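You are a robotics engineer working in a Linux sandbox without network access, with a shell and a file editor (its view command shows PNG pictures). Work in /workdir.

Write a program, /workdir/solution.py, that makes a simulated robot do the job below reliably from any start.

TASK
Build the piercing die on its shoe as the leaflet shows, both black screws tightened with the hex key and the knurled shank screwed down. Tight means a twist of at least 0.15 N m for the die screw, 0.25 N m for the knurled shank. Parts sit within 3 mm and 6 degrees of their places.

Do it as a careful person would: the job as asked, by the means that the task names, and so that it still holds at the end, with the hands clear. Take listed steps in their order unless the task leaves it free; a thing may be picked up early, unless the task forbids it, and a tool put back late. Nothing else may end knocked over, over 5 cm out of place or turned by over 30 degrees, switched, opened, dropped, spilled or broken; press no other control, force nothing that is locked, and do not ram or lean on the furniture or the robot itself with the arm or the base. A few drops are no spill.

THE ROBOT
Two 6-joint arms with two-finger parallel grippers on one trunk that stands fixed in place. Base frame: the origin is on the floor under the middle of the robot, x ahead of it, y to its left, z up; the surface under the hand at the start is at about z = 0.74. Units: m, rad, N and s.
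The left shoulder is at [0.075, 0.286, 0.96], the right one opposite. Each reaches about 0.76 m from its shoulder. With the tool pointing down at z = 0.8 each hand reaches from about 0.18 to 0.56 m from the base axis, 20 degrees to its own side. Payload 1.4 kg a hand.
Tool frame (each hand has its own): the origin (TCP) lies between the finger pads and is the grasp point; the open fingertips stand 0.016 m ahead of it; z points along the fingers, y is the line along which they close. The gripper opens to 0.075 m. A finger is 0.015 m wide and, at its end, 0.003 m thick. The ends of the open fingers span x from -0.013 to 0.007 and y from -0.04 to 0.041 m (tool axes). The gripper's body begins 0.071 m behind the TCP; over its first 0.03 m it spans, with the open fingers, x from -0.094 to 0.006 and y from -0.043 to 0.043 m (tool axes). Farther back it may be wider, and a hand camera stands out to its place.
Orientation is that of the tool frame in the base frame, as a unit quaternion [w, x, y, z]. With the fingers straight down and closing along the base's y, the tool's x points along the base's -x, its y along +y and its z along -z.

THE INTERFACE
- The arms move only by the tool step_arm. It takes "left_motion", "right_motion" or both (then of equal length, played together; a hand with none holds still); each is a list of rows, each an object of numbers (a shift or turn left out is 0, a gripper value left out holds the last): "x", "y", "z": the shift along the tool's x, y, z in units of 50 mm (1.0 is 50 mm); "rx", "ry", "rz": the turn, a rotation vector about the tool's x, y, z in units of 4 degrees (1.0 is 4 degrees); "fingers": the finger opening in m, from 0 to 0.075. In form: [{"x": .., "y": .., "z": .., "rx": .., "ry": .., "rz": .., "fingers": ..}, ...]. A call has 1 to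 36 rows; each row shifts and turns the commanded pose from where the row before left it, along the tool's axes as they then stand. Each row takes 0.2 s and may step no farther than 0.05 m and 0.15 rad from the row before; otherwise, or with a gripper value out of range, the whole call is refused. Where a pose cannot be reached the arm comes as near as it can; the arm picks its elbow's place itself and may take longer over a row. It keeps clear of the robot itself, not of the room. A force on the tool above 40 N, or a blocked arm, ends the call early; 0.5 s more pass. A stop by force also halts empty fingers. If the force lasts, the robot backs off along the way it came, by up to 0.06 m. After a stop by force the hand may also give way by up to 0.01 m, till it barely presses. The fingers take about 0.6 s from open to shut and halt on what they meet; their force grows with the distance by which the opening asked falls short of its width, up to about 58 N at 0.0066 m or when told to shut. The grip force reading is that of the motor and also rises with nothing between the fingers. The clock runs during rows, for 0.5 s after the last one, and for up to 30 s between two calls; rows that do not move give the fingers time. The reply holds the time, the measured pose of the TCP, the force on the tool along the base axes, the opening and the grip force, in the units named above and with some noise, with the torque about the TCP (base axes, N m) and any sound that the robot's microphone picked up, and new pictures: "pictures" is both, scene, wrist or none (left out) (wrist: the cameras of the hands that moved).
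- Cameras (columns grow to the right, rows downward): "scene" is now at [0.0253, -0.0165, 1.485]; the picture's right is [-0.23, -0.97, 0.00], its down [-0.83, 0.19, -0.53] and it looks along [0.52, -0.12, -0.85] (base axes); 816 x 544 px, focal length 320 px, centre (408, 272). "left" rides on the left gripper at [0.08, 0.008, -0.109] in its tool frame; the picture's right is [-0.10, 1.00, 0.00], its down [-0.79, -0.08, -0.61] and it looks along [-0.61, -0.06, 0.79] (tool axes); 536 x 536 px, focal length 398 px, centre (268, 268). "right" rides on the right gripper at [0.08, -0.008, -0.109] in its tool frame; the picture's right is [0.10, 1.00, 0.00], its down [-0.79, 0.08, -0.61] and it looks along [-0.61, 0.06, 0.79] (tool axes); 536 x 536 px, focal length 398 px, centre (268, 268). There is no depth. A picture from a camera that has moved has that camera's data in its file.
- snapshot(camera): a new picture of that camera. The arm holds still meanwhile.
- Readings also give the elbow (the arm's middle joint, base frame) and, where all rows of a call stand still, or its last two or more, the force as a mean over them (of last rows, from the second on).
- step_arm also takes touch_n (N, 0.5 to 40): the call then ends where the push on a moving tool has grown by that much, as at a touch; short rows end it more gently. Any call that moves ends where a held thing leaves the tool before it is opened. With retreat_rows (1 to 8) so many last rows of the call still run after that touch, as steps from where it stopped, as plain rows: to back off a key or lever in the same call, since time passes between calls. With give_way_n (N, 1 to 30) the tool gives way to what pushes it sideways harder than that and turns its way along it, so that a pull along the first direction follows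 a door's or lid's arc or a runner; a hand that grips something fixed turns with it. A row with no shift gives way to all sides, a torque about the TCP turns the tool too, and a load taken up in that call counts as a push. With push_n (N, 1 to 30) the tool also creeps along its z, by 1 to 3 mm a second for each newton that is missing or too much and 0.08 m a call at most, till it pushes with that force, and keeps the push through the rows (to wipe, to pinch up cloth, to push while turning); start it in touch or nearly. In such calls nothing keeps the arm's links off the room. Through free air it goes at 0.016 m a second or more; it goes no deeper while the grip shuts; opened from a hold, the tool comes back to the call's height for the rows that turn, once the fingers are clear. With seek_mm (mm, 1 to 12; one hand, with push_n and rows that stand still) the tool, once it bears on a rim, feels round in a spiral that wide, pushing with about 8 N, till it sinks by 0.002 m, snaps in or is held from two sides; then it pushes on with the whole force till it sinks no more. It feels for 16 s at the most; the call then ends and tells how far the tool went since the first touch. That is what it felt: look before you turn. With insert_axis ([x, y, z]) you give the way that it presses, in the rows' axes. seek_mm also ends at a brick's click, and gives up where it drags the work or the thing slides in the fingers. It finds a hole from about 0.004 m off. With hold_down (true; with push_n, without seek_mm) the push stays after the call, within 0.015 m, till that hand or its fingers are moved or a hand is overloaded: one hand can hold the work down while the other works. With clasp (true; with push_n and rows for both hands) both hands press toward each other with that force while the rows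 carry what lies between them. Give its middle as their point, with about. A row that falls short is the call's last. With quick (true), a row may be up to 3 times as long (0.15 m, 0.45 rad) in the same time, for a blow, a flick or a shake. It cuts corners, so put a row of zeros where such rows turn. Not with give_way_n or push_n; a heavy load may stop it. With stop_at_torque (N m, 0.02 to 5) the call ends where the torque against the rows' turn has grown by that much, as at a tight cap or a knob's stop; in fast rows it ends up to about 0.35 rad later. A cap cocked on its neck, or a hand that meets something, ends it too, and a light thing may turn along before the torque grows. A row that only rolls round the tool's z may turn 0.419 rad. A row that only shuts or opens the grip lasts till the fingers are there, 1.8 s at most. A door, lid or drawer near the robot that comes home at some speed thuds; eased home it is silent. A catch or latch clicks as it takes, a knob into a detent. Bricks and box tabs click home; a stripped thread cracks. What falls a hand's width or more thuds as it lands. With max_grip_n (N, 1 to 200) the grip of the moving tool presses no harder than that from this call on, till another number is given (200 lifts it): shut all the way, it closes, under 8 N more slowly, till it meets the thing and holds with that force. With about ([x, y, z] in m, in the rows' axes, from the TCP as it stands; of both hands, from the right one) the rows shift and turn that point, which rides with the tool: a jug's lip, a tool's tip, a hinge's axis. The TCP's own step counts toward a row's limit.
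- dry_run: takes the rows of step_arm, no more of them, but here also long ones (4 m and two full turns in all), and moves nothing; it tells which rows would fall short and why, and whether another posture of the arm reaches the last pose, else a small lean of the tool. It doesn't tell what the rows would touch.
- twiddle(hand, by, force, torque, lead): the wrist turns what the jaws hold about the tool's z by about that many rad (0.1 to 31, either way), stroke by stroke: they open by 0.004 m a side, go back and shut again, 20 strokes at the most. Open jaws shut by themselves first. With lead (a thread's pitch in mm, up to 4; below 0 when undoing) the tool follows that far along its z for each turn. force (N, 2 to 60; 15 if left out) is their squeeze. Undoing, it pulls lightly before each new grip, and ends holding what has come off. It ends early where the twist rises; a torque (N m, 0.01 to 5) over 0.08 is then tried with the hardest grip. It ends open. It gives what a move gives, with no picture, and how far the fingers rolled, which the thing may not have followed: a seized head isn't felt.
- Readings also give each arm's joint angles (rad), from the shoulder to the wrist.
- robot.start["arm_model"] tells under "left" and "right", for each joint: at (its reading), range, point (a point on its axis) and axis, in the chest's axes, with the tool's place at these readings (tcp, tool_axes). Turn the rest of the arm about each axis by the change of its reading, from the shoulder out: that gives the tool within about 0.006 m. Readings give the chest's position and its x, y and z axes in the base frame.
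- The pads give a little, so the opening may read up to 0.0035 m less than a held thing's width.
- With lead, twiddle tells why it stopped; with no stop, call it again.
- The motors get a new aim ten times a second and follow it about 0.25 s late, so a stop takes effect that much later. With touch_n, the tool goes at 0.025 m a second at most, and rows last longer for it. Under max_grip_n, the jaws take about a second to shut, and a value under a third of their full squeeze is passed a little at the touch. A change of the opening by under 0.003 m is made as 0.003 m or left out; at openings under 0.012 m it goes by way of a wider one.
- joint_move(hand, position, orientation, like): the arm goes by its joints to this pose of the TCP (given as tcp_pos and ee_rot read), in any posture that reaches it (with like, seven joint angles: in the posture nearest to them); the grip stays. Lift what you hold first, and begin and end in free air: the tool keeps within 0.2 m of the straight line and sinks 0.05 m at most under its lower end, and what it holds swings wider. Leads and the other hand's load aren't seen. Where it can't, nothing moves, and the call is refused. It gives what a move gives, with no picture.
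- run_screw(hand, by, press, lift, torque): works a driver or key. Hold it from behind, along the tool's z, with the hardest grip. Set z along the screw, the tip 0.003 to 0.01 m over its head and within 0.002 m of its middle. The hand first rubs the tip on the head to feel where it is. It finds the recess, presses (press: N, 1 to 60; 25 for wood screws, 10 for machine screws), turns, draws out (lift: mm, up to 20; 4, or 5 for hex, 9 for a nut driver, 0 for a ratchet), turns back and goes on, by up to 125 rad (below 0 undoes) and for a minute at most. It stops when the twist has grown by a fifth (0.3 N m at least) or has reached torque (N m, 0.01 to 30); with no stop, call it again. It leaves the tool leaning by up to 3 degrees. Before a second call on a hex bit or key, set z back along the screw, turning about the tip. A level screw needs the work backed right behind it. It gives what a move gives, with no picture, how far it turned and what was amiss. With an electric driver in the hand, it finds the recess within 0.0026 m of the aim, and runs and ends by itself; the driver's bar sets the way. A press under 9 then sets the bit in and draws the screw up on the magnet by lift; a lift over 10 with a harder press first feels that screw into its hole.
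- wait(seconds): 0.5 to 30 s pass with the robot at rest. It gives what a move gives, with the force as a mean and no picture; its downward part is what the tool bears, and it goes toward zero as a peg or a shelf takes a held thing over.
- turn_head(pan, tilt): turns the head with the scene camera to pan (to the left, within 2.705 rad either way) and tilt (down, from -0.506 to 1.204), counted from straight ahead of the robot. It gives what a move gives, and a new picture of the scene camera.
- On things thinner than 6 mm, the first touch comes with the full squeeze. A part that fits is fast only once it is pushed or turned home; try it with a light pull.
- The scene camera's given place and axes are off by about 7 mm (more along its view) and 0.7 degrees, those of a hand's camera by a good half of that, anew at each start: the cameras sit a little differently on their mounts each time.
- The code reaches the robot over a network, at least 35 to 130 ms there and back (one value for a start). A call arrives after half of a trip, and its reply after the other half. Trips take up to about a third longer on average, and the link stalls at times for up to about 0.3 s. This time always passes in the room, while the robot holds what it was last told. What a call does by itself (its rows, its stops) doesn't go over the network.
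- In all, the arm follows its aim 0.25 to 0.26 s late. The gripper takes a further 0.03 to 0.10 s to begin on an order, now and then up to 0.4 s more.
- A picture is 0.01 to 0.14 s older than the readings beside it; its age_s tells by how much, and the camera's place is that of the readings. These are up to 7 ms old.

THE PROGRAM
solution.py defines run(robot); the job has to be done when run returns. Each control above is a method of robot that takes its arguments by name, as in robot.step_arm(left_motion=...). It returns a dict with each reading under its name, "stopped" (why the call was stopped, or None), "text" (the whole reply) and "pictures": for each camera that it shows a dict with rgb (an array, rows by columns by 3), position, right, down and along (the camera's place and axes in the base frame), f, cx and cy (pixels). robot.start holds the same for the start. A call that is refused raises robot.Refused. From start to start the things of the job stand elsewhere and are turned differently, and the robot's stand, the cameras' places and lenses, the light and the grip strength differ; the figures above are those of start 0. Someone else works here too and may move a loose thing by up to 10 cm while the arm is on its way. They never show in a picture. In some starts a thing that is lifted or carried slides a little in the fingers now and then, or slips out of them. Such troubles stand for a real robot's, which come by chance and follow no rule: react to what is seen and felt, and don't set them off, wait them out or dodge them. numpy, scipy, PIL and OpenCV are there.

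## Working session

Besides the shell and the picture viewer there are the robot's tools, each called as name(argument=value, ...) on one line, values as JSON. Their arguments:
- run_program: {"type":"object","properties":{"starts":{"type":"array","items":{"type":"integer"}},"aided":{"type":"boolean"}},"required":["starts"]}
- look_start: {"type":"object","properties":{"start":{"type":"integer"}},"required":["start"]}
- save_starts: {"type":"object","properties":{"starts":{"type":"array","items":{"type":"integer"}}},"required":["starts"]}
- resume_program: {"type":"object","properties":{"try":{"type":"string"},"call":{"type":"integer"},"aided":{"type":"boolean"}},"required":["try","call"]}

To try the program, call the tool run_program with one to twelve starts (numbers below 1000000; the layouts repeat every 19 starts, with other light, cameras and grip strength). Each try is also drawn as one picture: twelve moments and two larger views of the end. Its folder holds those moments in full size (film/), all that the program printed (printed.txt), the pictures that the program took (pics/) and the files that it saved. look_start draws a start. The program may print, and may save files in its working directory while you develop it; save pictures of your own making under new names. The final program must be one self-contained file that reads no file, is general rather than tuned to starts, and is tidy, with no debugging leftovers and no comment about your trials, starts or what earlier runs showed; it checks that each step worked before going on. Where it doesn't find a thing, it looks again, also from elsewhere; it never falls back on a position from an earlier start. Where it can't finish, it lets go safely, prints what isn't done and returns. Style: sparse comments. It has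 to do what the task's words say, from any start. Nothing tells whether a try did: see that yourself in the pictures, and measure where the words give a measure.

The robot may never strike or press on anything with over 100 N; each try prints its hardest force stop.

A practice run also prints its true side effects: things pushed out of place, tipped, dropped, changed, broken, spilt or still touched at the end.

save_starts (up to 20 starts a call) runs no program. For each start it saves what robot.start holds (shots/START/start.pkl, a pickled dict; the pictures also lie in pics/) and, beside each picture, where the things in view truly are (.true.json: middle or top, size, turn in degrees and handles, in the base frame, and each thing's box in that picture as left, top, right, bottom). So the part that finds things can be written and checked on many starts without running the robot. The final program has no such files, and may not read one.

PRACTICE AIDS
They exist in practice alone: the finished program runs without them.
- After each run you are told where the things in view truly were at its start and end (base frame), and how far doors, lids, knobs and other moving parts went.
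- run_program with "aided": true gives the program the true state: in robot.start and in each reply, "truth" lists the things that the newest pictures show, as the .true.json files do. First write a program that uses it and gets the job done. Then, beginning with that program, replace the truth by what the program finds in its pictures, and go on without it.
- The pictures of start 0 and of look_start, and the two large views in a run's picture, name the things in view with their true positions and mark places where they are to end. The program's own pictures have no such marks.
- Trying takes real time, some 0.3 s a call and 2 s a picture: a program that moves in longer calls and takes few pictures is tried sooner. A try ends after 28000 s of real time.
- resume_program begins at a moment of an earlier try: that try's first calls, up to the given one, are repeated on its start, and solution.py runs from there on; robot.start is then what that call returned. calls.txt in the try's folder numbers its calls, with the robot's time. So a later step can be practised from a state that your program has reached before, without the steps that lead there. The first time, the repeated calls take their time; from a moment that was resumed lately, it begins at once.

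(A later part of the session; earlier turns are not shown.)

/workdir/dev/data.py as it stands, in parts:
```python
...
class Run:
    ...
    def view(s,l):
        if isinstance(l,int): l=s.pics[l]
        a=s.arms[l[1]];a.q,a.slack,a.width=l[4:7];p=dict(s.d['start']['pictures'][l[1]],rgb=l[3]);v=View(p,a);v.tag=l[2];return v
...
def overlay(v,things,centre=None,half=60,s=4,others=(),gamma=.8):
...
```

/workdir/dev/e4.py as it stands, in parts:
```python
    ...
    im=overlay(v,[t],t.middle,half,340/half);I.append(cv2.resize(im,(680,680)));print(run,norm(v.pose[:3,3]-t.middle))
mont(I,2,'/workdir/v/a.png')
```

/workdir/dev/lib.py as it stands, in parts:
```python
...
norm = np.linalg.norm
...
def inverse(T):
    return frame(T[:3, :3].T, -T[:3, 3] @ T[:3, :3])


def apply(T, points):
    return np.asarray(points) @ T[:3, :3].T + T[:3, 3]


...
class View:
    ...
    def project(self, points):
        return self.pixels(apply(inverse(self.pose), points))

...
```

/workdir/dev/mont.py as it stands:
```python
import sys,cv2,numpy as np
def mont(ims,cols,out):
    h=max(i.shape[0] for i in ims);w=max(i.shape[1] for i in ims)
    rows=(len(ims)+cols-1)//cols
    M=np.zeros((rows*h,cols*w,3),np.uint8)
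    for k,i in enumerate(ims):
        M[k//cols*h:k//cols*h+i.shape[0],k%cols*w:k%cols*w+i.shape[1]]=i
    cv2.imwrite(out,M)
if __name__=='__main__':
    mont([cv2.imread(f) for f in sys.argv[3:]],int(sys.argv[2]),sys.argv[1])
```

run_program(starts=[12,7,17,30,48,33,27,21], aided=true)

```text
start 12: the program ran to its end; ended at 2562 s after 1771 calls; force stops 0; side effects: none; picture: runs/057_start12/film.png
truly, at the start (base frame, m): guide pillar middle [0.543, 0.27, 0.801], turned -90.0 degrees; dowel pin middle [0.369, 0.284, 0.757], turned 172.0 degrees; die button middle [0.412, 0.364, 0.752], turned 144.0 degrees; guide bush middle [0.677, -0.346, 0.753], turned 128.0 degrees; punch middle [0.627, 0.233, 0.764], turned -68.0 degrees; guide pillar middle [0.543, 0.22, 0.801], turned -90.0 degrees; dowel pin middle [0.614, 0.283, 0.757], turned 108.0 degrees; die button middle [0.371, -0.137, 0.752], turned 150.0 degrees; die spring middle [0.392, -0.313, 0.765], turned -86.0 degrees; punch middle [0.352, -0.037, 0.764], turned -54.0 degrees; die block middle [0.453, -0.449, 0.748], turned 5.0 degrees; punch plate middle [0.502, -0.255, 0.749], turned 0.0 degrees; die screw middle [0.336, 0.058, 0.745], turned 155.0 degrees; die screw middle [0.633, 0.038, 0.745], turned -33.0 degrees; knurled shank middle [0.61, -0.05, 0.759], turned 85.0 degrees; red hex key middle [0.618, -0.44, 0.805], turned -90.0 degrees
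truly, at the end (base frame, m): guide pillar middle [0.508, -0.118, 0.8], turned -90.0 degrees; dowel pin middle [0.49, -0.083, 0.762], turned -164.0 degrees; die button middle [0.508, -0.048, 0.778], turned 7.0 degrees; die spring middle [0.509, -0.002, 0.79], turned 136.0 degrees; guide bush middle [0.508, -0.118, 0.829], turned -144.0 degrees; guide pillar middle [0.508, -0.002, 0.8], turned -111.0 degrees; dowel pin middle [0.526, -0.037, 0.762], turned 120.0 degrees; die button middle [0.508, -0.073, 0.778], turned 84.0 degrees; die spring middle [0.508, -0.117, 0.79], turned -149.0 degrees; guide bush middle [0.699, -0.479, 0.753], turned -1.0 degrees; die block middle [0.508, -0.06, 0.773], turned 90.0 degrees; punch plate middle [0.507, -0.06, 0.824], turned 91.0 degrees; die screw middle [0.49, -0.037, 0.774], turned 107.0 degrees; die screw middle [0.526, -0.083, 0.774], turned 109.0 degrees; knurled shank middle [0.61, -0.05, 0.759], turned 85.0 degrees
GAVE UP the bush could not be brought to its place fit a bush
calls 1770 real 1751 cpu 347 MB 474

start 7: the program ran to its end; ended at 2672 s after 1938 calls; force stops 0; side effects: none; picture: runs/057_start7/film.png
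truly, at the start (base frame, m): guide pillar middle [0.493, 0.22, 0.801], turned -90.0 degrees; dowel pin middle [0.679, 0.254, 0.757], turned 27.0 degrees; die button middle [0.355, -0.011, 0.752], turned 60.0 degrees; die spring middle [0.543, -0.247, 0.765], turned 82.0 degrees; guide bush middle [0.648, -0.454, 0.753], turned 148.0 degrees; punch middle [0.592, 0.055, 0.764], turned 88.0 degrees; guide pillar middle [0.493, 0.17, 0.801], turned -90.0 degrees; dowel pin middle [0.675, 0.124, 0.757], turned -64.0 degrees; die button middle [0.302, -0.008, 0.752], turned -31.0 degrees; guide bush middle [0.474, -0.432, 0.753], turned 7.0 degrees; punch middle [0.55, -0.174, 0.764], turned 139.0 degrees; die block middle [0.322, -0.142, 0.748], turned -55.0 degrees; punch plate middle [0.342, -0.385, 0.749], turned -119.0 degrees; die screw middle [0.315, 0.245, 0.745], turned -135.0 degrees; die screw middle [0.555, 0.019, 0.745], turned 98.0 degrees; knurled shank middle [0.509, 0.326, 0.759], turned -160.0 degrees
truly, at the end (base frame, m): guide bush middle [0.457, -0.052, 0.829], turned -92.0 degrees; die block middle [0.458, -0.11, 0.773], turned 90.0 degrees; punch plate middle [0.458, -0.109, 0.824], turned -89.0 degrees; die screw middle [0.44, -0.087, 0.774], turned 107.0 degrees; knurled shank middle [0.458, -0.109, 0.859], turned 165.0 degrees
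calls 1937 real 1765 cpu 175 MB 399

start 17: the program ran to its end; ended at 2014 s after 1485 calls; force stops 0; side effects: none; picture: runs/057_start17/film.png
truly, at the start (base frame, m): guide pillar middle [0.443, 0.32, 0.801], turned -90.0 degrees; dowel pin middle [0.485, 0.111, 0.757], turned -111.0 degrees; die button middle [0.286, 0.103, 0.752], turned -28.0 degrees; die spring middle [0.463, -0.236, 0.765], turned 155.0 degrees; guide bush middle [0.48, -0.152, 0.753], turned -156.0 degrees; punch middle [0.516, 0.076, 0.764], turned -36.0 degrees; guide pillar middle [0.443, 0.27, 0.801], turned -90.0 degrees; dowel pin middle [0.497, 0.407, 0.757], turned 25.0 degrees; die button middle [0.498, -0.104, 0.752], turned 169.0 degrees; die spring middle [0.352, -0.351, 0.765], turned 60.0 degrees; guide bush middle [0.6, -0.342, 0.753], turned 10.0 degrees; die block middle [0.296, 0.037, 0.748], turned 175.0 degrees; punch plate middle [0.288, -0.123, 0.749], turned -88.0 degrees; die screw middle [0.22, 0.09, 0.745], turned -163.0 degrees; die screw middle [0.336, 0.109, 0.745], turned -66.0 degrees; knurled shank middle [0.334, 0.496, 0.759], turned 122.0 degrees
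truly, at the end (base frame, m): guide pillar middle [0.407, 0.048, 0.8], turned -121.0 degrees; guide bush middle [0.408, -0.068, 0.829], turned 42.0 degrees; guide pillar middle [0.408, -0.068, 0.8], turned -78.0 degrees; guide bush middle [0.407, 0.048, 0.829], turned 71.0 degrees; punch middle [0.407, 0.002, 0.819], turned 157.0 degrees; punch plate middle [0.407, -0.01, 0.824], turned -89.0 degrees; knurled shank middle [0.407, -0.01, 0.859], turned 118.0 degrees
calls 1484 real 1418 cpu 151 MB 399

start 30: the program ran to its end; ended at 2156 s after 1724 calls; force stops 1, the hardest at 46 N; side effects: none; picture: runs/057_start30/film.png
truly, at the start (base frame, m): guide pillar middle [0.493, 0.02, 0.801], turned -90.0 degrees; dowel pin middle [0.47, -0.145, 0.745], turned 91.0 degrees; die button middle [0.592, -0.228, 0.752], turned -157.0 degrees; die spring middle [0.593, -0.31, 0.765], turned -51.0 degrees; guide bush middle [0.563, -0.41, 0.753], turned 141.0 degrees; punch middle [0.268, -0.14, 0.764], turned -49.0 degrees; guide pillar middle [0.493, -0.03, 0.801], turned -90.0 degrees; dowel pin middle [0.273, 0.0, 0.757], turned 141.0 degrees; die button middle [0.393, -0.187, 0.752], turned 148.0 degrees; die spring middle [0.37, -0.68, 0.765], turned -109.0 degrees; guide bush middle [0.343, -0.433, 0.753], turned -73.0 degrees; punch middle [0.297, -0.04, 0.764], turned 120.0 degrees; punch plate middle [0.391, -0.557, 0.749], turned 34.0 degrees; die screw middle [0.33, -0.109, 0.745], turned -119.0 degrees; die screw middle [0.548, -0.164, 0.745], turned 70.0 degrees; knurled shank middle [0.346, -0.362, 0.759], turned -38.0 degrees
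truly, at the end (base frame, m): die button middle [0.592, -0.228, 0.752], turned -157.0 degrees; die spring middle [0.593, -0.31, 0.765], turned -51.0 degrees; guide bush middle [0.524, -0.439, 0.753], turned 131.0 degrees; die button middle [0.393, -0.187, 0.752], turned 148.0 degrees; die spring middle [0.37, -0.68, 0.765], turned -109.0 degrees; guide bush middle [0.343, -0.433, 0.753], turned -73.0 degrees; punch middle [0.476, -0.287, 0.769], turned -79.0 degrees; die block middle [0.316, -0.241, 0.748], turned 109.0 degrees; punch plate middle [0.391, -0.557, 0.749], turned 34.0 degrees; knurled shank middle [0.346, -0.362, 0.759], turned -38.0 degrees
GAVE UP the block could not be brought to its place fit a block
calls 1723 real 1204 cpu 131 MB 562

start 48: the program ran to its end; ended at 979 s after 651 calls; force stops 0; side effects: none; picture: runs/057_start48/film.png
truly, at the start (base frame, m): guide pillar middle [0.543, 0.22, 0.801], turned -90.0 degrees; dowel pin middle [0.587, -0.014, 0.757], turned -38.0 degrees; die button middle [0.43, -0.002, 0.752], turned 84.0 degrees; guide bush middle [0.374, -0.194, 0.753], turned -37.0 degrees; punch middle [0.368, -0.015, 0.764], turned 57.0 degrees; guide pillar middle [0.543, 0.17, 0.801], turned -90.0 degrees; dowel pin middle [0.521, 0.28, 0.745], turned 91.0 degrees; die button middle [0.407, -0.113, 0.752], turned 1.0 degrees; die spring middle [0.428, -0.058, 0.765], turned 76.0 degrees; guide bush middle [0.627, -0.361, 0.753], turned -163.0 degrees; punch middle [0.556, 0.062, 0.764], turned 72.0 degrees; die block middle [0.523, -0.292, 0.748], turned -118.0 degrees; punch plate middle [0.395, -0.372, 0.749], turned 59.0 degrees; die screw middle [0.684, 0.147, 0.745], turned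 -37.0 degrees; knurled shank middle [0.631, 0.066, 0.759], turned 138.0 degrees
truly, at the end (base frame, m): dowel pin middle [0.49, -0.133, 0.762], turned 23.0 degrees; die button middle [0.43, -0.002, 0.752], turned 84.0 degrees; die spring middle [0.738, -0.426, 0.765], turned 32.0 degrees; guide bush middle [0.374, -0.194, 0.753], turned -37.0 degrees; die spring middle [0.428, -0.058, 0.765], turned 76.0 degrees; guide bush middle [0.627, -0.361, 0.753], turned -163.0 degrees; punch middle [0.348, 0.134, 0.746], turned -46.0 degrees; die block middle [0.523, -0.292, 0.748], turned -118.0 degrees; punch plate middle [0.395, -0.372, 0.749], turned 59.0 degrees
GAVE UP the pin could not be brought to its place fit a pin
calls 650 real 707 cpu 173 MB 390

start 33: the program ran to its end; ended at 2322 s after 1594 calls; force stops 0; side effects: none; picture: runs/057_start33/film.png
truly, at the start (base frame, m): guide pillar middle [0.443, 0.17, 0.801], turned -90.0 degrees; dowel pin middle [0.547, 0.174, 0.757], turned 177.0 degrees; die button middle [0.258, 0.131, 0.752], turned 148.0 degrees; die spring middle [0.34, -0.191, 0.765], turned -119.0 degrees; guide bush middle [0.466, -0.301, 0.753], turned 22.0 degrees; punch middle [0.571, -0.11, 0.764], turned 5.0 degrees; guide pillar middle [0.443, 0.12, 0.801], turned -90.0 degrees; dowel pin middle [0.504, 0.14, 0.757], turned 178.0 degrees; die button middle [0.52, -0.074, 0.752], turned 7.0 degrees; die spring middle [0.551, -0.441, 0.765], turned -32.0 degrees; punch middle [0.463, -0.207, 0.764], turned 54.0 degrees; die block middle [0.439, -0.429, 0.748], turned -80.0 degrees; punch plate middle [0.28, -0.313, 0.749], turned -83.0 degrees; die screw middle [0.302, -0.113, 0.745],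 turned -164.0 degrees; die screw middle [0.572, -0.029, 0.745], turned 126.0 degrees; knurled shank middle [0.287, -0.052, 0.759], turned -122.0 degrees
truly, at the end (base frame, m): guide pillar middle [0.407, -0.103, 0.8], turned -92.0 degrees; die button middle [0.408, -0.173, 0.778], turned -74.0 degrees; die spring middle [0.408, -0.219, 0.79], turned -146.0 degrees; guide bush middle [0.409, -0.219, 0.83], turned -155.0 degrees; punch middle [0.408, -0.149, 0.819], turned 72.0 degrees; guide pillar middle [0.409, -0.219, 0.8], turned -179.0 degrees; die button middle [0.408, -0.147, 0.778], turned -5.0 degrees; die spring middle [0.407, -0.103, 0.79], turned 31.0 degrees; guide bush middle [0.407, -0.103, 0.83], turned 158.0 degrees; punch middle [0.408, -0.174, 0.819], turned 73.0 degrees; die block middle [0.408, -0.16, 0.773], turned 90.0 degrees; punch plate middle [0.408, -0.161, 0.824], turned 91.0 degrees; die screw middle [0.39, -0.137, 0.774], turned 130.0 degrees; die screw middle [0.426, -0.183, 0.774], turned 141.0 degrees; knurled shank middle [0.408, -0.161, 0.859], turned 175.0 degrees; red hex key middle [0.517, -0.542, 0.805], turned -84.0 degrees
calls 1593 real 1555 cpu 158 MB 398

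start 27: the program ran to its end; ended at 2848 s after 2035 calls; force stops 0; side effects: none; picture: runs/057_start27/film.png
truly, at the start (base frame, m): guide pillar middle [0.493, 0.32, 0.801], turned -90.0 degrees; dowel pin middle [0.578, 0.172, 0.757], turned -164.0 degrees; die button middle [0.311, 0.144, 0.752], turned 121.0 degrees; die spring middle [0.607, -0.239, 0.765], turned 77.0 degrees; guide bush middle [0.518, -0.176, 0.753], turned -167.0 degrees; punch middle [0.601, 0.295, 0.764], turned -117.0 degrees; guide pillar middle [0.493, 0.27, 0.801], turned -90.0 degrees; dowel pin middle [0.329, 0.372, 0.757], turned 111.0 degrees; die button middle [0.54, 0.021, 0.752], turned 141.0 degrees; die spring middle [0.589, -0.068, 0.765], turned 34.0 degrees; guide bush middle [0.616, -0.126, 0.753], turned 105.0 degrees; punch middle [0.446, -0.161, 0.764], turned 142.0 degrees; die block middle [0.349, -0.155, 0.748], turned 166.0 degrees; punch plate middle [0.458, -0.31, 0.749], turned 104.0 degrees; die screw middle [0.285, 0.324, 0.745], turned -95.0 degrees; die screw middle [0.286, 0.267, 0.745], turned 93.0 degrees
truly, at the end (base frame, m): guide pillar middle [0.459, -0.068, 0.8], turned -91.0 degrees; guide bush middle [0.459, -0.068, 0.829], turned -126.0 degrees; punch middle [0.458, 0.002, 0.819], turned -162.0 degrees; guide pillar middle [0.458, 0.048, 0.8], turned -77.0 degrees; guide bush middle [0.457, 0.048, 0.829], turned 139.0 degrees; die block middle [0.458, -0.01, 0.773], turned 90.0 degrees; punch plate middle [0.458, -0.01, 0.824], turned -89.0 degrees; die screw middle [0.476, -0.033, 0.774], turned 111.0 degrees; knurled shank middle [0.458, -0.01, 0.859], turned -137.0 degrees
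calls 2034 real 1835 cpu 174 MB 398

start 21: the program ran to its end; ended at 2111 s after 1416 calls; force stops 0; side effects: none; picture: runs/057_start21/film.png
truly, at the start (base frame, m): guide pillar middle [0.393, 0.32, 0.801], turned -90.0 degrees; dowel pin middle [0.231, 0.273, 0.757], turned 53.0 degrees; die button middle [0.361, 0.134, 0.749], turned 57.0 degrees; die spring middle [0.341, -0.324, 0.765], turned -91.0 degrees; guide bush middle [0.2, -0.126, 0.753], turned 93.0 degrees; punch middle [0.542, 0.072, 0.764], turned -108.0 degrees; guide pillar middle [0.393, 0.27, 0.801], turned -90.0 degrees; dowel pin middle [0.272, -0.043, 0.757], turned 32.0 degrees; die button middle [0.365, 0.4, 0.752], turned 60.0 degrees; die spring middle [0.524, -0.286, 0.765], turned -66.0 degrees; guide bush middle [0.491, -0.109, 0.753], turned 75.0 degrees; punch middle [0.415, 0.008, 0.764], turned -28.0 degrees; die block middle [0.395, -0.191, 0.748], turned -29.0 degrees; punch plate middle [0.331, -0.423, 0.749], turned -174.0 degrees; die screw middle [0.237, -0.056, 0.745], turned -50.0 degrees; knurled shank middle [0.247, 0.439, 0.759], turned -4.0 degrees
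truly, at the end (base frame, m): guide pillar middle [0.357, 0.048, 0.8], turned -89.0 degrees; punch middle [0.358, -0.022, 0.819], turned 34.0 degrees; punch plate middle [0.358, -0.01, 0.824], turned -89.0 degrees; knurled shank middle [0.358, -0.01, 0.859], turned 73.0 degrees; red hex key middle [0.466, -0.392, 0.805], turned -89.0 degrees
calls 1415 real 1494 cpu 242 MB 402
```

```bash
cd /workdir; cat dev/s.sh; dev/s.sh '057_start12' 200 | tail -50
```

```text
#!/bin/bash
# s.sh RUNGLOB : events only
for d in /workdir/runs/$1; do echo "#### $(basename $d)"; sed 's/array//g; s/np.float64//g; s/  */ /g' $d/notes.txt | awk '/^== state/{s=$3" "$5" "$6} /PECK|DOUBT|LOST|TROUBLE|GAVE|REFUSED|STOP|tight path -[1-9][0-9]/{ if ($0 !~ /torque grew/) {k=$1; if (s!=ps){printf "\n[%s]", s; ps=s; pk=""; pl=""}; if (k=="PECK") printf "+"; else if ($0==pl) printf "*"; else {sub(/ the /," "); printf " %s;", substr($0,1,'${2:-50}')}; if (k!="PECK") pl=$0; pk=k}}' | cut -c1-${3:-330}; echo; done | grep -v '^$'
#### 057_start12
[470  ] TROUBLE key has slipped in the fingers;
[899  ] TROUBLE key has slipped in the fingers;+
[1415 a pillar] TROUBLE left hand lands on something;+ DOUBT;
[1715 a bush] TROUBLE right hand lands on something; TROUBLE right hand lands on something; TROUBLE right hand lands on something; TROUBLE right hand lands on something; TROUBLE right hand lands on something; TROUBLE right hand lands on something; TROUBLE right hand lands on something; TROUBLE right hand lands on something; TROU
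```

```bash
cd /workdir && grep -v "^  sight .* \(shoe\|rack\)\|host \|settle\|miss \|lag " runs/057_start48/notes.txt | cut -c1-200 | sed -n 8,140p
```

```text
right [-0.8   0.26 -0.71 -0.25  2.85  1.26  0.05  0.22  0.52  1.45  0.04] [ 1.33 -1.84  1.14] [ 0.05 -0.87] [ 4.51 -0.09 -2.08] [-0.07 -0.03 -0.57]
resid [0.35 0.44 0.38 0.14 0.07 0.06 1.41] [array([ 509.02, -108.58,   90.13]), array([489.53, 170.36,  90.  ])]
  overview grey [ 511. -104.] 90.01 0.71
  overview cream [487. 175.] 90.01 0.84
  overview red [ 625. -494.] 90.01 0.49
  overview cream [724. -50.] -2.0 0.9
sweep 8 7 4 0
key 1.85 4.53 0.56 [-6.  6.  0.] [ 617.88 -488.1     4.73] 90.33
stand 2.08 5.0 0.62 [-0.5  0.   0. ] [ 617.4  -487.87   -1.08] 90.54
sweep 477 25 68 3
leaflet 0.63 1301 [0.07 0.28 1.55 0.24]
  part plate [ 396.8  -371.28    9.  ] 0 2.07 19428 6.24
  part block [ 524.38 -292.34    8.  ] 0 2.19 10534 7.74
  part shank [632.49  66.11  19.06] 108 2.27 4654 7.97
  part spring [ 736.68 -423.81   25.  ] 0 1.88 3521 7.74
  part bush [ 627.96 -360.22   13.5 ] 0 2.14 2375 8.0
  part spring [429.42 -56.76  25.  ] 0 1.75 2304 7.28
  part bush [ 376.32 -193.33   13.5 ] 0 1.89 1984 8.0
  part button [431.87  -1.2   12.5 ] 0 1.91 986 8.0
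  part button [ 408.12 -112.12   12.5 ] 0 1.78 975 7.99
  part pillar [544.53 169.86  61.  ] 0 2.48 2632 5.51
  part pillar [545.04 219.86  61.  ] 0 2.05 2101 5.8
  part punch [517.82 280.01   6.25] 87 2.28 1084 2.8
  part punch [369.66 -14.33  23.5 ] 0 1.96 706 7.84
  part screw [684.25 146.58   6.13] 81 1.56 641 8.0
  part pin [588.8  -14.35  17.5 ] 0 2.41 370 8.0
  part pin [558.76  60.89  17.5 ] 0 1.27 165 6.38
  part screw [585.53 171.19   6.13] 81 1.43 482 0.84
== state 176 
== state 176 fit a pin
pin plan right 1.13 1.52 tilt 32 [-4.56  0.   38.12] drop 3 [588.8  -14.35  17.5 ] to [ 491.07 -131.62    5.  ]
  spot pin q 2.73 0.98 share 0.71 73 [-3.5  1.5  0. ] [-0.16 -0.14  0.15 -0.14]
  grip 8.6 10.0 [-0.26 -0.25  1.34 -0.11 -0.07 -0.02]
  vantages 100 [(354, 172, 32)] barred 0
    wide 0.57 51 0.76 51
    wide 0.84 51 0.84 51
    wide 0.4 62 0.8 51
    wide 0.28 76 0.45 65
   track 2 0.76 51 [-0.89  3.45  0.65] slip [-2.98  0.17  1.58 -0.   -1.54  0.  ] arm [-0.73 -0.74  0.42] [0.44 0.33 0.42]
   down 1.07 -1 [-1.62  0.07] F [-5.1 -0.7  2.1] 0.5
  inspect pin 0.69 59 [-0.03  0.2  -0.21] 0.0 [0.69, 0.32, 0.33, 0.34, 0.29, 0.31] (array([-1.07, -1.38, -0.5 ]), 23.0, 0)
== state 214 fit a pin
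pin plan right 1.71 1.7 tilt 48 [-7.65  0.   38.93] drop 0 [558.76  60.89  17.5 ] to [526.97 -85.55   5.  ]
  spot pin q 1.78 0.35 share 0.4 43 [  0. -11.   0.] [-0.75  0.   -0.12 -0.01]
    wide 0.36 80 0.61 80
  sight pin 0.61 80 [ 3.6  -3.4  -1.99]
  grip 0.0 10.0 [-1.   -0.84 -0.37  0.27  0.22 -0.04]
LOST the pin did not come between the fingers
sweep 68 10 0 0
  part shank [631.77  68.14  19.06] 108 2.17 4523 7.99
  part pillar [544.03 169.36  61.  ] 0 1.71 1728 3.17
  part pin [593.69  -4.97   5.  ] 90 1.95 662 8.0
  part screw [586.09 174.4    6.13] 81 1.66 328 1.33
pin plan left 2.34 0.91 tilt -56 [13.84  0.   32.51] drop 0 [593.69  -4.97   5.  ] to [332.63 117.63   5.  ]
  spot pin q 2.41 1.0 share 0.61 74 [-5.5 -1.   0. ] [ 0.48 -0.16  0.08  0.63]
  aside [0. 0. 0. 4.]
  grip 8.6 10.0 [ 1.12  2.93  0.22  0.27 -0.12  0.01]
  STOP left stopped in row 5 (left hand): the held thing left the tool; the commanded pose is now the measured one [] [-1.   0.8 -0.6] 0.0
LOST the pin slipped out of the fingers
sweep 73 9 0 0
  part shank [632.64  66.53  19.06] 108 2.21 4506 7.88
  part pin [595.45  -2.09   5.  ] 90 1.91 672 7.8
pin plan right 1.96 0.88 tilt -56 [13.84  0.   25.51] drop 0 [595.45  -2.09   5.  ] to [332.63 117.63   5.  ]
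  spot pin q 2.44 1.0 share 0.56 73 [-3.5 -2.   0. ] [-0.16 -0.12  0.02  0.03]
  aside [0. 0. 0. 1.]
  grip 8.6 10.0 [-1.13  1.06  0.84  0.09 -0.02 -0.13]
    wide 0.74 35 0.59 34
    wide 0.86 35 0.86 35
    wide 0.69 36 0.67 36
    wide 0.21 56 0.69 36
   track 1 0.74 35 [-0.23 -0.06 -0.96] slip [ 0.86  0.13  0.8   0.   -0.53  0.02] arm [ 0.  0. -0.] [0.77 0.21 1.1 ]
   down 1.28 -1 [1.34 0.92] F [-2.1 -6.1  3.7] 0.3
pin plan right 2.77 2.26 tilt -40 [12.06  0.   36.15] drop 3 [345. 130.   5.] to [526.97 -85.55   5.  ]
  spot pin q 2.73 1.0 share 0.43 54 [0. 4. 0.] [ 0.21 -0.16 -0.1  -0.7 ]
    wide 0.67 66 0.52 66
  sight pin 0.67 66 [-0.65  0.35 -1.33]
  grip 8.6 10.0 [-0.42  0.08 -0.06  0.05  0.01  0.01]
  vantages 100 [(269, 172, 16), (247, 116, 18)] barred 0
    wide 0.68 69 0.74 77
    wide 0.77 77 0.73 77
    wide 0.71 69 0.7 69
    wide 0.46 78 0.65 75
   track 3 0.74 77 [-0.58 -4.61 -2.74] slip [-2.86  0.08  1.23  0.06 -2.47  0.05] arm [-0.67 -1.9   0.34] [0.35 0.34 0.35]
   blocked [-0.28 -1.91 -5.53] [ 0.   0.  22.5] [-4.  -0.8  6.6]
TROUBLE the right hand lands on something
    wide 0.38 13 0.38 13
    wide 0.83 12 0.83 12
    wide 0.26 23 0.54 13
    wide 0.07 42 0.11 36
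   track 1 0.38 13 [-0.09 -0.03  0.43] slip [ 0.14  0.07 -0.23 -0.01 -1.16 -0.  ] arm [0. 0. 0.] [0.38 0.28 0.88]
   down 1.98 -1 [-0.35  1.92] F [-0.3  0.   2.9] 1.1
pin plan right 2.77 2.26 tilt -40 [12.06  0.   36.15] drop 3 [345. 130.   5.] to [526.97 -85.55   5.  ]
  spot pin q 2.81 1.0 share 0.45 53 [0. 0. 0.] [ 0.57  0.61  0.11 -0.59]
    wide 0.57 67 0.43 67
  sight pin 0.57 67 [ 0.49  0.08 -1.18]
  grip 8.6 10.0 [-2.27  1.22  0.33 -0.25  0.11 -0.12]
  vantages 100 [(261, 134, 15), (249, 73, 26)] barred 0
    wide 0.72 81 0.68 79
    wide 0.73 79 0.66 79
    wide 0.64 80 0.66 79
    wide 0.51 81 0.62 81
   track 3 0.72 81 [-0.44 -4.05 -1.46] slip [-2.54 -0.01  0.56  0.05 -1.58  0.04] arm [-0.42 -1.66  0.81] [0.43 0.27 0.32]
   blocked [ 0.74 -1.89 -5.97] [ 0.  0. 25.] [-1.5 -3.3  6.1]
TROUBLE the right hand lands on something
    wide 0.33 15 0.33 15
    wide 0.6 15 0.67 15
    wide 0.19 26 0.53 15
    wide 0.07 54 0.1 52
   track 1 0.33 15 [-0.15 -0.06  0.16] slip [ 0.21  0.11 -0.23 -0.01 -0.5   0.  ] arm [0. 0. 0.] [0.5  0.24 0.88]
   down 2.7 -1 [-0.33  2.44] F [-0.9  1.2  2.8] 0.1
pin plan right 2.77 2.26 tilt -40 [12.06  0.   36.15] drop 3 [345. 130.   5.] to [526.97 -85.55   5.  ]
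  spot pin q 2.69 1.0 share 0.51 53 [-1.5  3.5  0. ] [ 0.24 -0.13 -0.12 -0.49]
    wide 0.57 67 0.7 67
  sight pin 0.7 67 [-1.12 -0.77 -4.77]
  grip 8.6 10.0 [-0.24  0.21 -0.23 -0.02  0.09  0.23]
  vantages 100 [(262, 112, 23), (308, 172, 15)] barred 0
    wide 0.69 85 0.71 85
    wide 0.71 85 0.67 85
    wide 0.63 84 0.64 84
    wide 0.44 87 0.6 85
   track 3 0.69 85 [-1.05 -0.11 -1.67] slip [ 0.48  0.05  2.73  0.09 -1.61  0.08] arm [-1.03 -1.37  0.32] [0.37 0.31 0.33]
   down 40.95 29.8 [-2.88  8.45] F [-6.5  0.6  4.2] 3
  PECK 0.0 0.0 inf
    wide 0.67 92 0.66 92
    wide 0.73 96 0.72 96
    wide 0.48 93 0.65 92
    wide 0.51 90 0.52 90
   track 3 0.67 92 [-0.81  1.81  2.48] slip [ 0.41 -0.15 -0.24  0.08 -1.92  0.05] arm [-1.72  0.99  2.75] [0.39 0.29 0.3 ]
   blocked [ 1.02 -3.28 -6.15] [ 0.  0. 25.] [-2.6 -1.2  6.5]
TROUBLE the right hand lands on something
    wide 0.6 20 0.65 20
    wide 0.86 21 0.86 21
    wide 0.26 39 0.68 22
```

```bash
cd /workdir/dev && export OMP_NUM_THREADS=1 OPENBLAS_NUM_THREADS=1; cat > g1.py <<'E'
# crops of all sweep views around a point: g1.py RUN x y z [half]
from data import *
import sys
r=Run(sys.argv[1]);p=np.array([float(a) for a in sys.argv[2:5]]);half=int(sys.argv[5]) if len(sys.argv)>5 else 40
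print([(t['name'],t['centre'],t['tilt']) for t in r.truth if norm(np.array(t['centre'])[:2]*1e3-p[:2])<90])
ims=[]
for i,l in enumerate(r.pics):
    v=r.view(l);c=v.project(p);loc=apply(inverse(v.pose),p)
    if loc[2]>0 and (c>10).all() and (c<526).all() and v.free[int(c[1]),int(c[0])]:
        near=[t for t in r.things if norm(t.middle-p)<40]
        im=overlay(v,near if len(sys.argv)<7 else [],p,half,240/half/2,[t for t in r.things if t not in near]);cv2.putText(im,f'{i} {norm(loc):.0f}',(3,14),0,.5,(255,255,255));ims.append((norm(loc),im))
ims=[im for _,im in sorted(ims,key=lambda x:x[0])][:18]
while len(ims)%6: ims.append(ims[0]*0)
cv2.imwrite('/workdir/v/a.png',np.vstack([np.hstack(ims[i:i+6]) for i in range(0,len(ims),6)]))
E
python g1.py 057_start48 518 280 5 50 x; grep -h "part \(screw\|pin\|punch\)" ../runs/051_start10/notes.txt | head -6
```

```text
[('guide pillar', [0.543, 0.22, 0.801], 0), ('dowel pin', [0.521, 0.28, 0.745], 90)]
  part pin [522.65 280.23   5.  ] 90 2.76 765 3.89
  part punch [556.33  62.94  23.5 ] 0 1.96 723 7.18
  part punch [368.33 -14.2   23.5 ] 0 1.87 688 7.96
  part screw [587.16 174.96   6.13] 81 1.87 770 2.34
  part pin [586.69 -12.63  17.5 ] 0 2.65 410 8.0
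  part screw [683.35 148.57   6.13] 81 1.4 562 8.0
```

View /workdir/v/a.png

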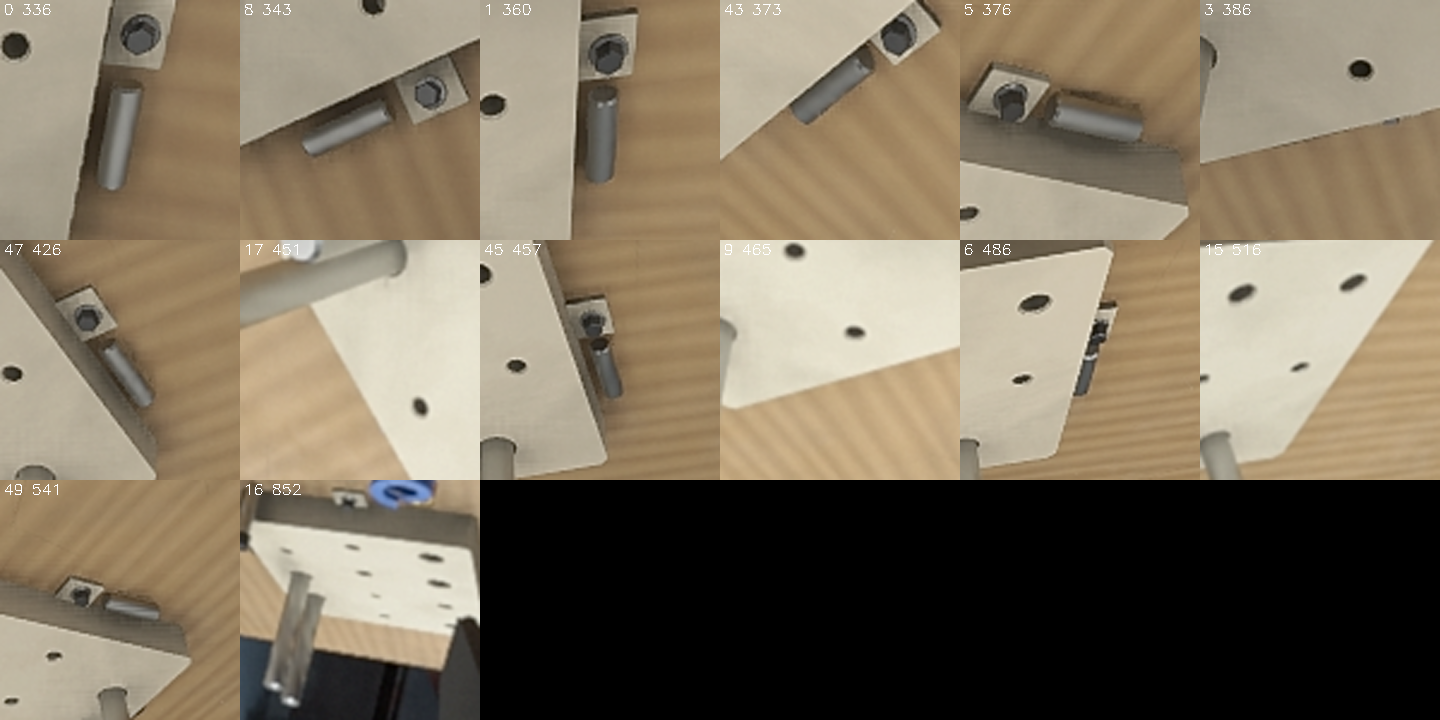

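```bash
cd /workdir && grep -v "^  sight .* \(shoe\|rack\)\|host \|settle\|miss \|lag \|wide \|overview" runs/057_start30/notes.txt | cut -c1-170 | sed -n 7,95p
```

```text
key 2.16 3.46 0.46 [-4.5  6.   0. ] [ 555.11 -700.97    4.  ] 88.88
stand 2.04 4.98 0.69 [-1.5  1.5  0. ] [ 554.37 -700.13   -1.81] 88.49
sweep 503 24 88 2
leaflet 0.61 1323 [ 0.42  0.17  0.65 -0.19]
  part plate [ 384.02 -563.25    9.  ] 0 2.13 19813 7.37
  part block [ 556.46 -518.37    8.  ] 0 2.1 10072 7.9
  part shank [ 341.52 -365.07   19.06] 108 2.18 5154 8.0
  part bush [ 337.13 -438.71   13.5 ] 0 2.23 2468 7.88
  part spring [ 588.91 -320.73   25.  ] 0 1.72 3052 8.0
  part spring [ 357.23 -686.51   25.  ] 0 1.72 2993 7.99
  part bush [ 556.17 -419.16   13.5 ] 0 2.07 2297 7.91
  part button [ 392.72 -193.53   12.5 ] 0 1.89 1149 7.96
  part button [ 589.79 -237.77   12.5 ] 0 1.82 1121 8.0
  part pillar [497.7  -39.74  61.  ] 0 2.27 2499 6.14
  part pillar [498.97  10.25  61.  ] 0 2.15 2309 6.06
  part punch [ 465.01 -153.11    6.25] 87 2.28 1159 4.19
  part punch [ 269.65 -142.     23.5 ] 0 1.86 716 7.74
  part screw [ 546.74 -173.99    6.13] 81 1.6 721 8.0
  part pin [278.08  -3.57  17.5 ] 0 2.55 383 8.0
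  part screw [ 331.43 -113.02    6.13] 81 1.44 644 8.0
sweep 509 36 198 13
sweep 509 36 193 0
== state 451 
== state 451 fit a pin
pin plan right 0.4 0.76 tilt 0 [ 1.5  0.  39. ] drop 0 [278.08  -3.57  17.5 ] to [ 435.54 -340.15    5.  ]
  spot pin q 2.16 1.0 share 0.71 65 [-0.5  1.   0. ] [ 0.43 -0.06  0.    0.03]
  grip 8.4 10.0 [ 0.7  -0.21 -0.02  0.01  0.18 -0.04]
  vantages 100 [(378, 138, 28)] barred 0
   track 2 0.66 47 [-0.28 -0.78 -0.06] slip [-0.34  0.28 -0.15 -0.07  0.05  0.  ] arm [-0.59 -0.46 -0.21] [0.46 0.35 0.67]
   down 0.36 -1 [-0.74 -1.62] F [-1.5 -1.2  5.6] 2.3
  inspect pin 0.46 54 [ 0.04 -0.2  -1.11] 0.01 [0.46, 0.43, 0.26, 0.26, 0.29, 0.28] (array([ 4.46,  7.15, -0.5 ]), 50.0, 0)
== state 486 fit a pin
sweep 509 36 114 2
  part pin [300.91 -43.57  17.5 ] 0 1.87 276 4.41
pin plan right 0.4 0.76 tilt 0 [ 1.5  0.  39. ] drop 0 [300.91 -43.57  17.5 ] to [ 472.6  -294.99    5.  ]
  spot pin q 1.12 1.0 share 0.42 65 [4.  0.5 0. ] [ 0.71 -0.23  0.22 -0.01]
  grip 11.2 10.0 [ 0.43 -0.71  0.72 -0.    0.08 -0.09]
LOST the pin did not come between the fingers
sweep 45 8 0 0
  part punch [ 269.65 -140.56   23.5 ] 0 2.02 725 4.13
  part screw [ 333.75 -111.47    6.13] 81 1.52 675 7.77
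sweep 200 19 2 0
  part punch [ 269.37 -142.56   23.5 ] 0 1.78 627 5.07
  part screw [ 331.89 -112.4     6.13] 81 1.35 615 7.99
sweep 509 36 126 0
sweep 532 36 122 1
  part plate [ 383.37 -563.77    9.  ] 0 2.09 20363 6.38
  part block [ 555.67 -519.16    8.  ] 0 2.01 9485 6.88
  part shank [ 341.52 -366.51   19.06] 108 2.3 4875 4.82
  part bush [ 556.71 -420.56   13.5 ] 0 2.27 2515 7.99
  part bush [ 336.14 -438.53   13.5 ] 0 2.33 2336 5.0
  part spring [ 358.39 -685.78   25.  ] 0 1.73 2944 8.0
  part spring [ 588.81 -321.47   25.  ] 0 1.56 2921 7.25
  part button [ 394.52 -193.38   12.5 ] 0 1.89 1145 5.74
  part button [ 589.84 -238.94   12.5 ] 0 1.63 1052 7.66
  part pillar [498.47  11.25  61.  ] 0 1.82 1951 5.17
  part punch [ 465.47 -152.81    6.25] 87 2.29 1263 3.86
  part pillar [496.2  -39.74  61.  ] 0 1.62 1648 4.01
  part punch [ 269.22 -142.71   23.5 ] 0 2.57 890 2.21
  part screw [ 332.82 -112.09    6.13] 81 1.55 677 6.77
  part screw [ 548.27 -173.66    6.13] 81 1.37 559 8.0
sweep 509 36 125 0
  part pin [301.7  -44.78  17.5 ] 0 1.64 244 4.0
pin plan right 0.51 1.09 tilt -16 [ 4.47  0.   38.16] drop 3 [301.7  -44.78  17.5 ] to [ 472.6  -294.99    5.  ]
  spot pin q 2.33 1.0 share 0.34 64 [-3.   2.5  0. ] [ 0.51 -0.64 -0.05  0.01]
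  grip 10.9 10.0 [-0.42 -0.22  0.62 -0.09 -0.18 -0.16]
  vantages 100 [(334, 83, 26), (277, 143, 16)] barred 0
   track 3 0.43 67 [0.67 1.25 3.58] slip [ 2.34 -0.16 -1.95  0.04 -1.33  0.01] arm [0.83 0.19 1.12] [0.41 0.33 0.39]
   down 8.6 3.35 [-0.37  0.35] F [ 0.7 -4.1  7.9] 1.7
   track 3 0.37 41 [-0.88 -0.86  0.69] slip [ 1.29  0.22 -0.2  -0.    0.41  0.01] arm [0.83 0.19 1.12] [0.53 0.32 0.4 ]
  foot [  0.73   1.32 -10.46]
   down 5.86 -1 [0.53 1.62] F [-0.9 -3.2  9.3] 3
  inspect pin 0.48 83 [ 0.05 -0.11 -0.22] -0.01 [0.48, 0.38, 0.44, 0.36, 0.37, 0.41] (array([-32.6 , -38.01,  -0.5 ]), 50.0, 0)
== state 1151 fit a block
block plan right 0.97 1.02 tilt 24 [-3.1   0.   20.66] drop 0 [ 555.67 -519.16    8.  ] to [ 454.07 -317.57   25.  ]
  spot block q 1.87 1.0 share 0.75 244 [-1.5  1.   0. ] [ 0.5  -0.29 -1.97 -0.11]
  grip 55.6 56.0 [ 0.22  0.4   0.95  0.17  0.3  -0.31]
  vantages 100 [(327, 133, 19)] barred 0
   track 2 0.7 345 [-0.66  1.61 -2.02] slip [0.23 0.25 1.34 0.27 0.75 0.06] arm [-0.85  1.76 -0.7 ] [0.36 0.31 0.28]
   blocked [ 2.   -1.79 -5.97] [ 0.   0.  17.5] [-6.4  3.3 21.7]
TROUBLE the right hand lands on something
   track 1 0.8 197 [-0.22  0.68  0.25] slip [ 0.01 -0.06 -0.4  -0.2   4.34  0.12] arm [0. 0. 0.] [0.29 0.06 0.16]
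   down -2.86 -1 [-3.42  4.56] F [-6.6  1.5 -3.3] -2.7
block plan right 1.18 1.74 tilt 40 [-5.92  0.   19.39] drop 0 [ 555.67 -519.16    8.  ] to [ 454.07 -317.57   25.  ]
  spot block q 1.94 1.0 share 0.79 239 [-1.  -0.5  0. ] [-0.52  1.05 -1.66  0.13]
  sight block 0.68 244 [-0.71 -0.53  0.28]
  aside [0. 0. 0. 4.]
  grip 55.6 56.0 [-0.45  3.48 -0.36  0.11  0.26 -0.37]
  vantages 100 [(313, 139, 9)] barred 0
```

```bash
cd /workdir && sed -n '/state 1715/,$p' runs/057_start12/notes.txt | grep -v "host \|settle\|wide " | cut -c1-200 | head -24
```

```text
== state 1715 fit a bush
make room bush key
key plan right 3.79 0.54 tilt 0 [ -0.   -11.44  66.87] drop 0 [ 595.86 -465.2    63.74] to [ 375. -216.    9.]
  sight key 0.84 141 [-0.67  0.03  1.99]
  aside [2. 2. 0. 0.]
   blocked [-17.3    5.51 -38.63] [-0.52  1.93 20.  ] [-3.6  1.  11.7]
TROUBLE the right hand lands on something
make room bush key
key plan right 3.79 0.54 tilt 0 [ -0.   -11.44  66.87] drop 0 [ 595.86 -465.2    63.74] to [ 375. -216.    9.]
  sight key 0.89 146 [-2.3   1.56  0.26]
  aside [2. 2. 0. 0.]
   blocked [-15.56   5.77 -37.69] [-0.52  1.93 20.  ] [-0.5  0.7 11.7]
TROUBLE the right hand lands on something
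make room bush key
key plan right 3.79 0.54 tilt 0 [ -0.   -11.44  66.87] drop 0 [ 595.86 -465.2    63.74] to [ 375. -216.    9.]
  sight key 0.78 145 [-1.38  1.58  0.4 ]
  aside [2. 2. 0. 0.]
   blocked [-16.87   6.11 -37.68] [-0.52  1.93 20.  ] [-2.1  0.3 10.7]
TROUBLE the right hand lands on something
make room bush key
key plan right 3.79 0.54 tilt 0 [ -0.   -11.44  66.87] drop 0 [ 595.86 -465.2    63.74] to [ 375. -216.    9.]
  sight key 0.7 145 [-1.19  1.3   0.44]
  aside [0. 2. 0. 0.]
   blocked [-16.11   4.58 -37.7 ] [ 0.  0. 20.] [-1.6 -0.2  9.2]
```

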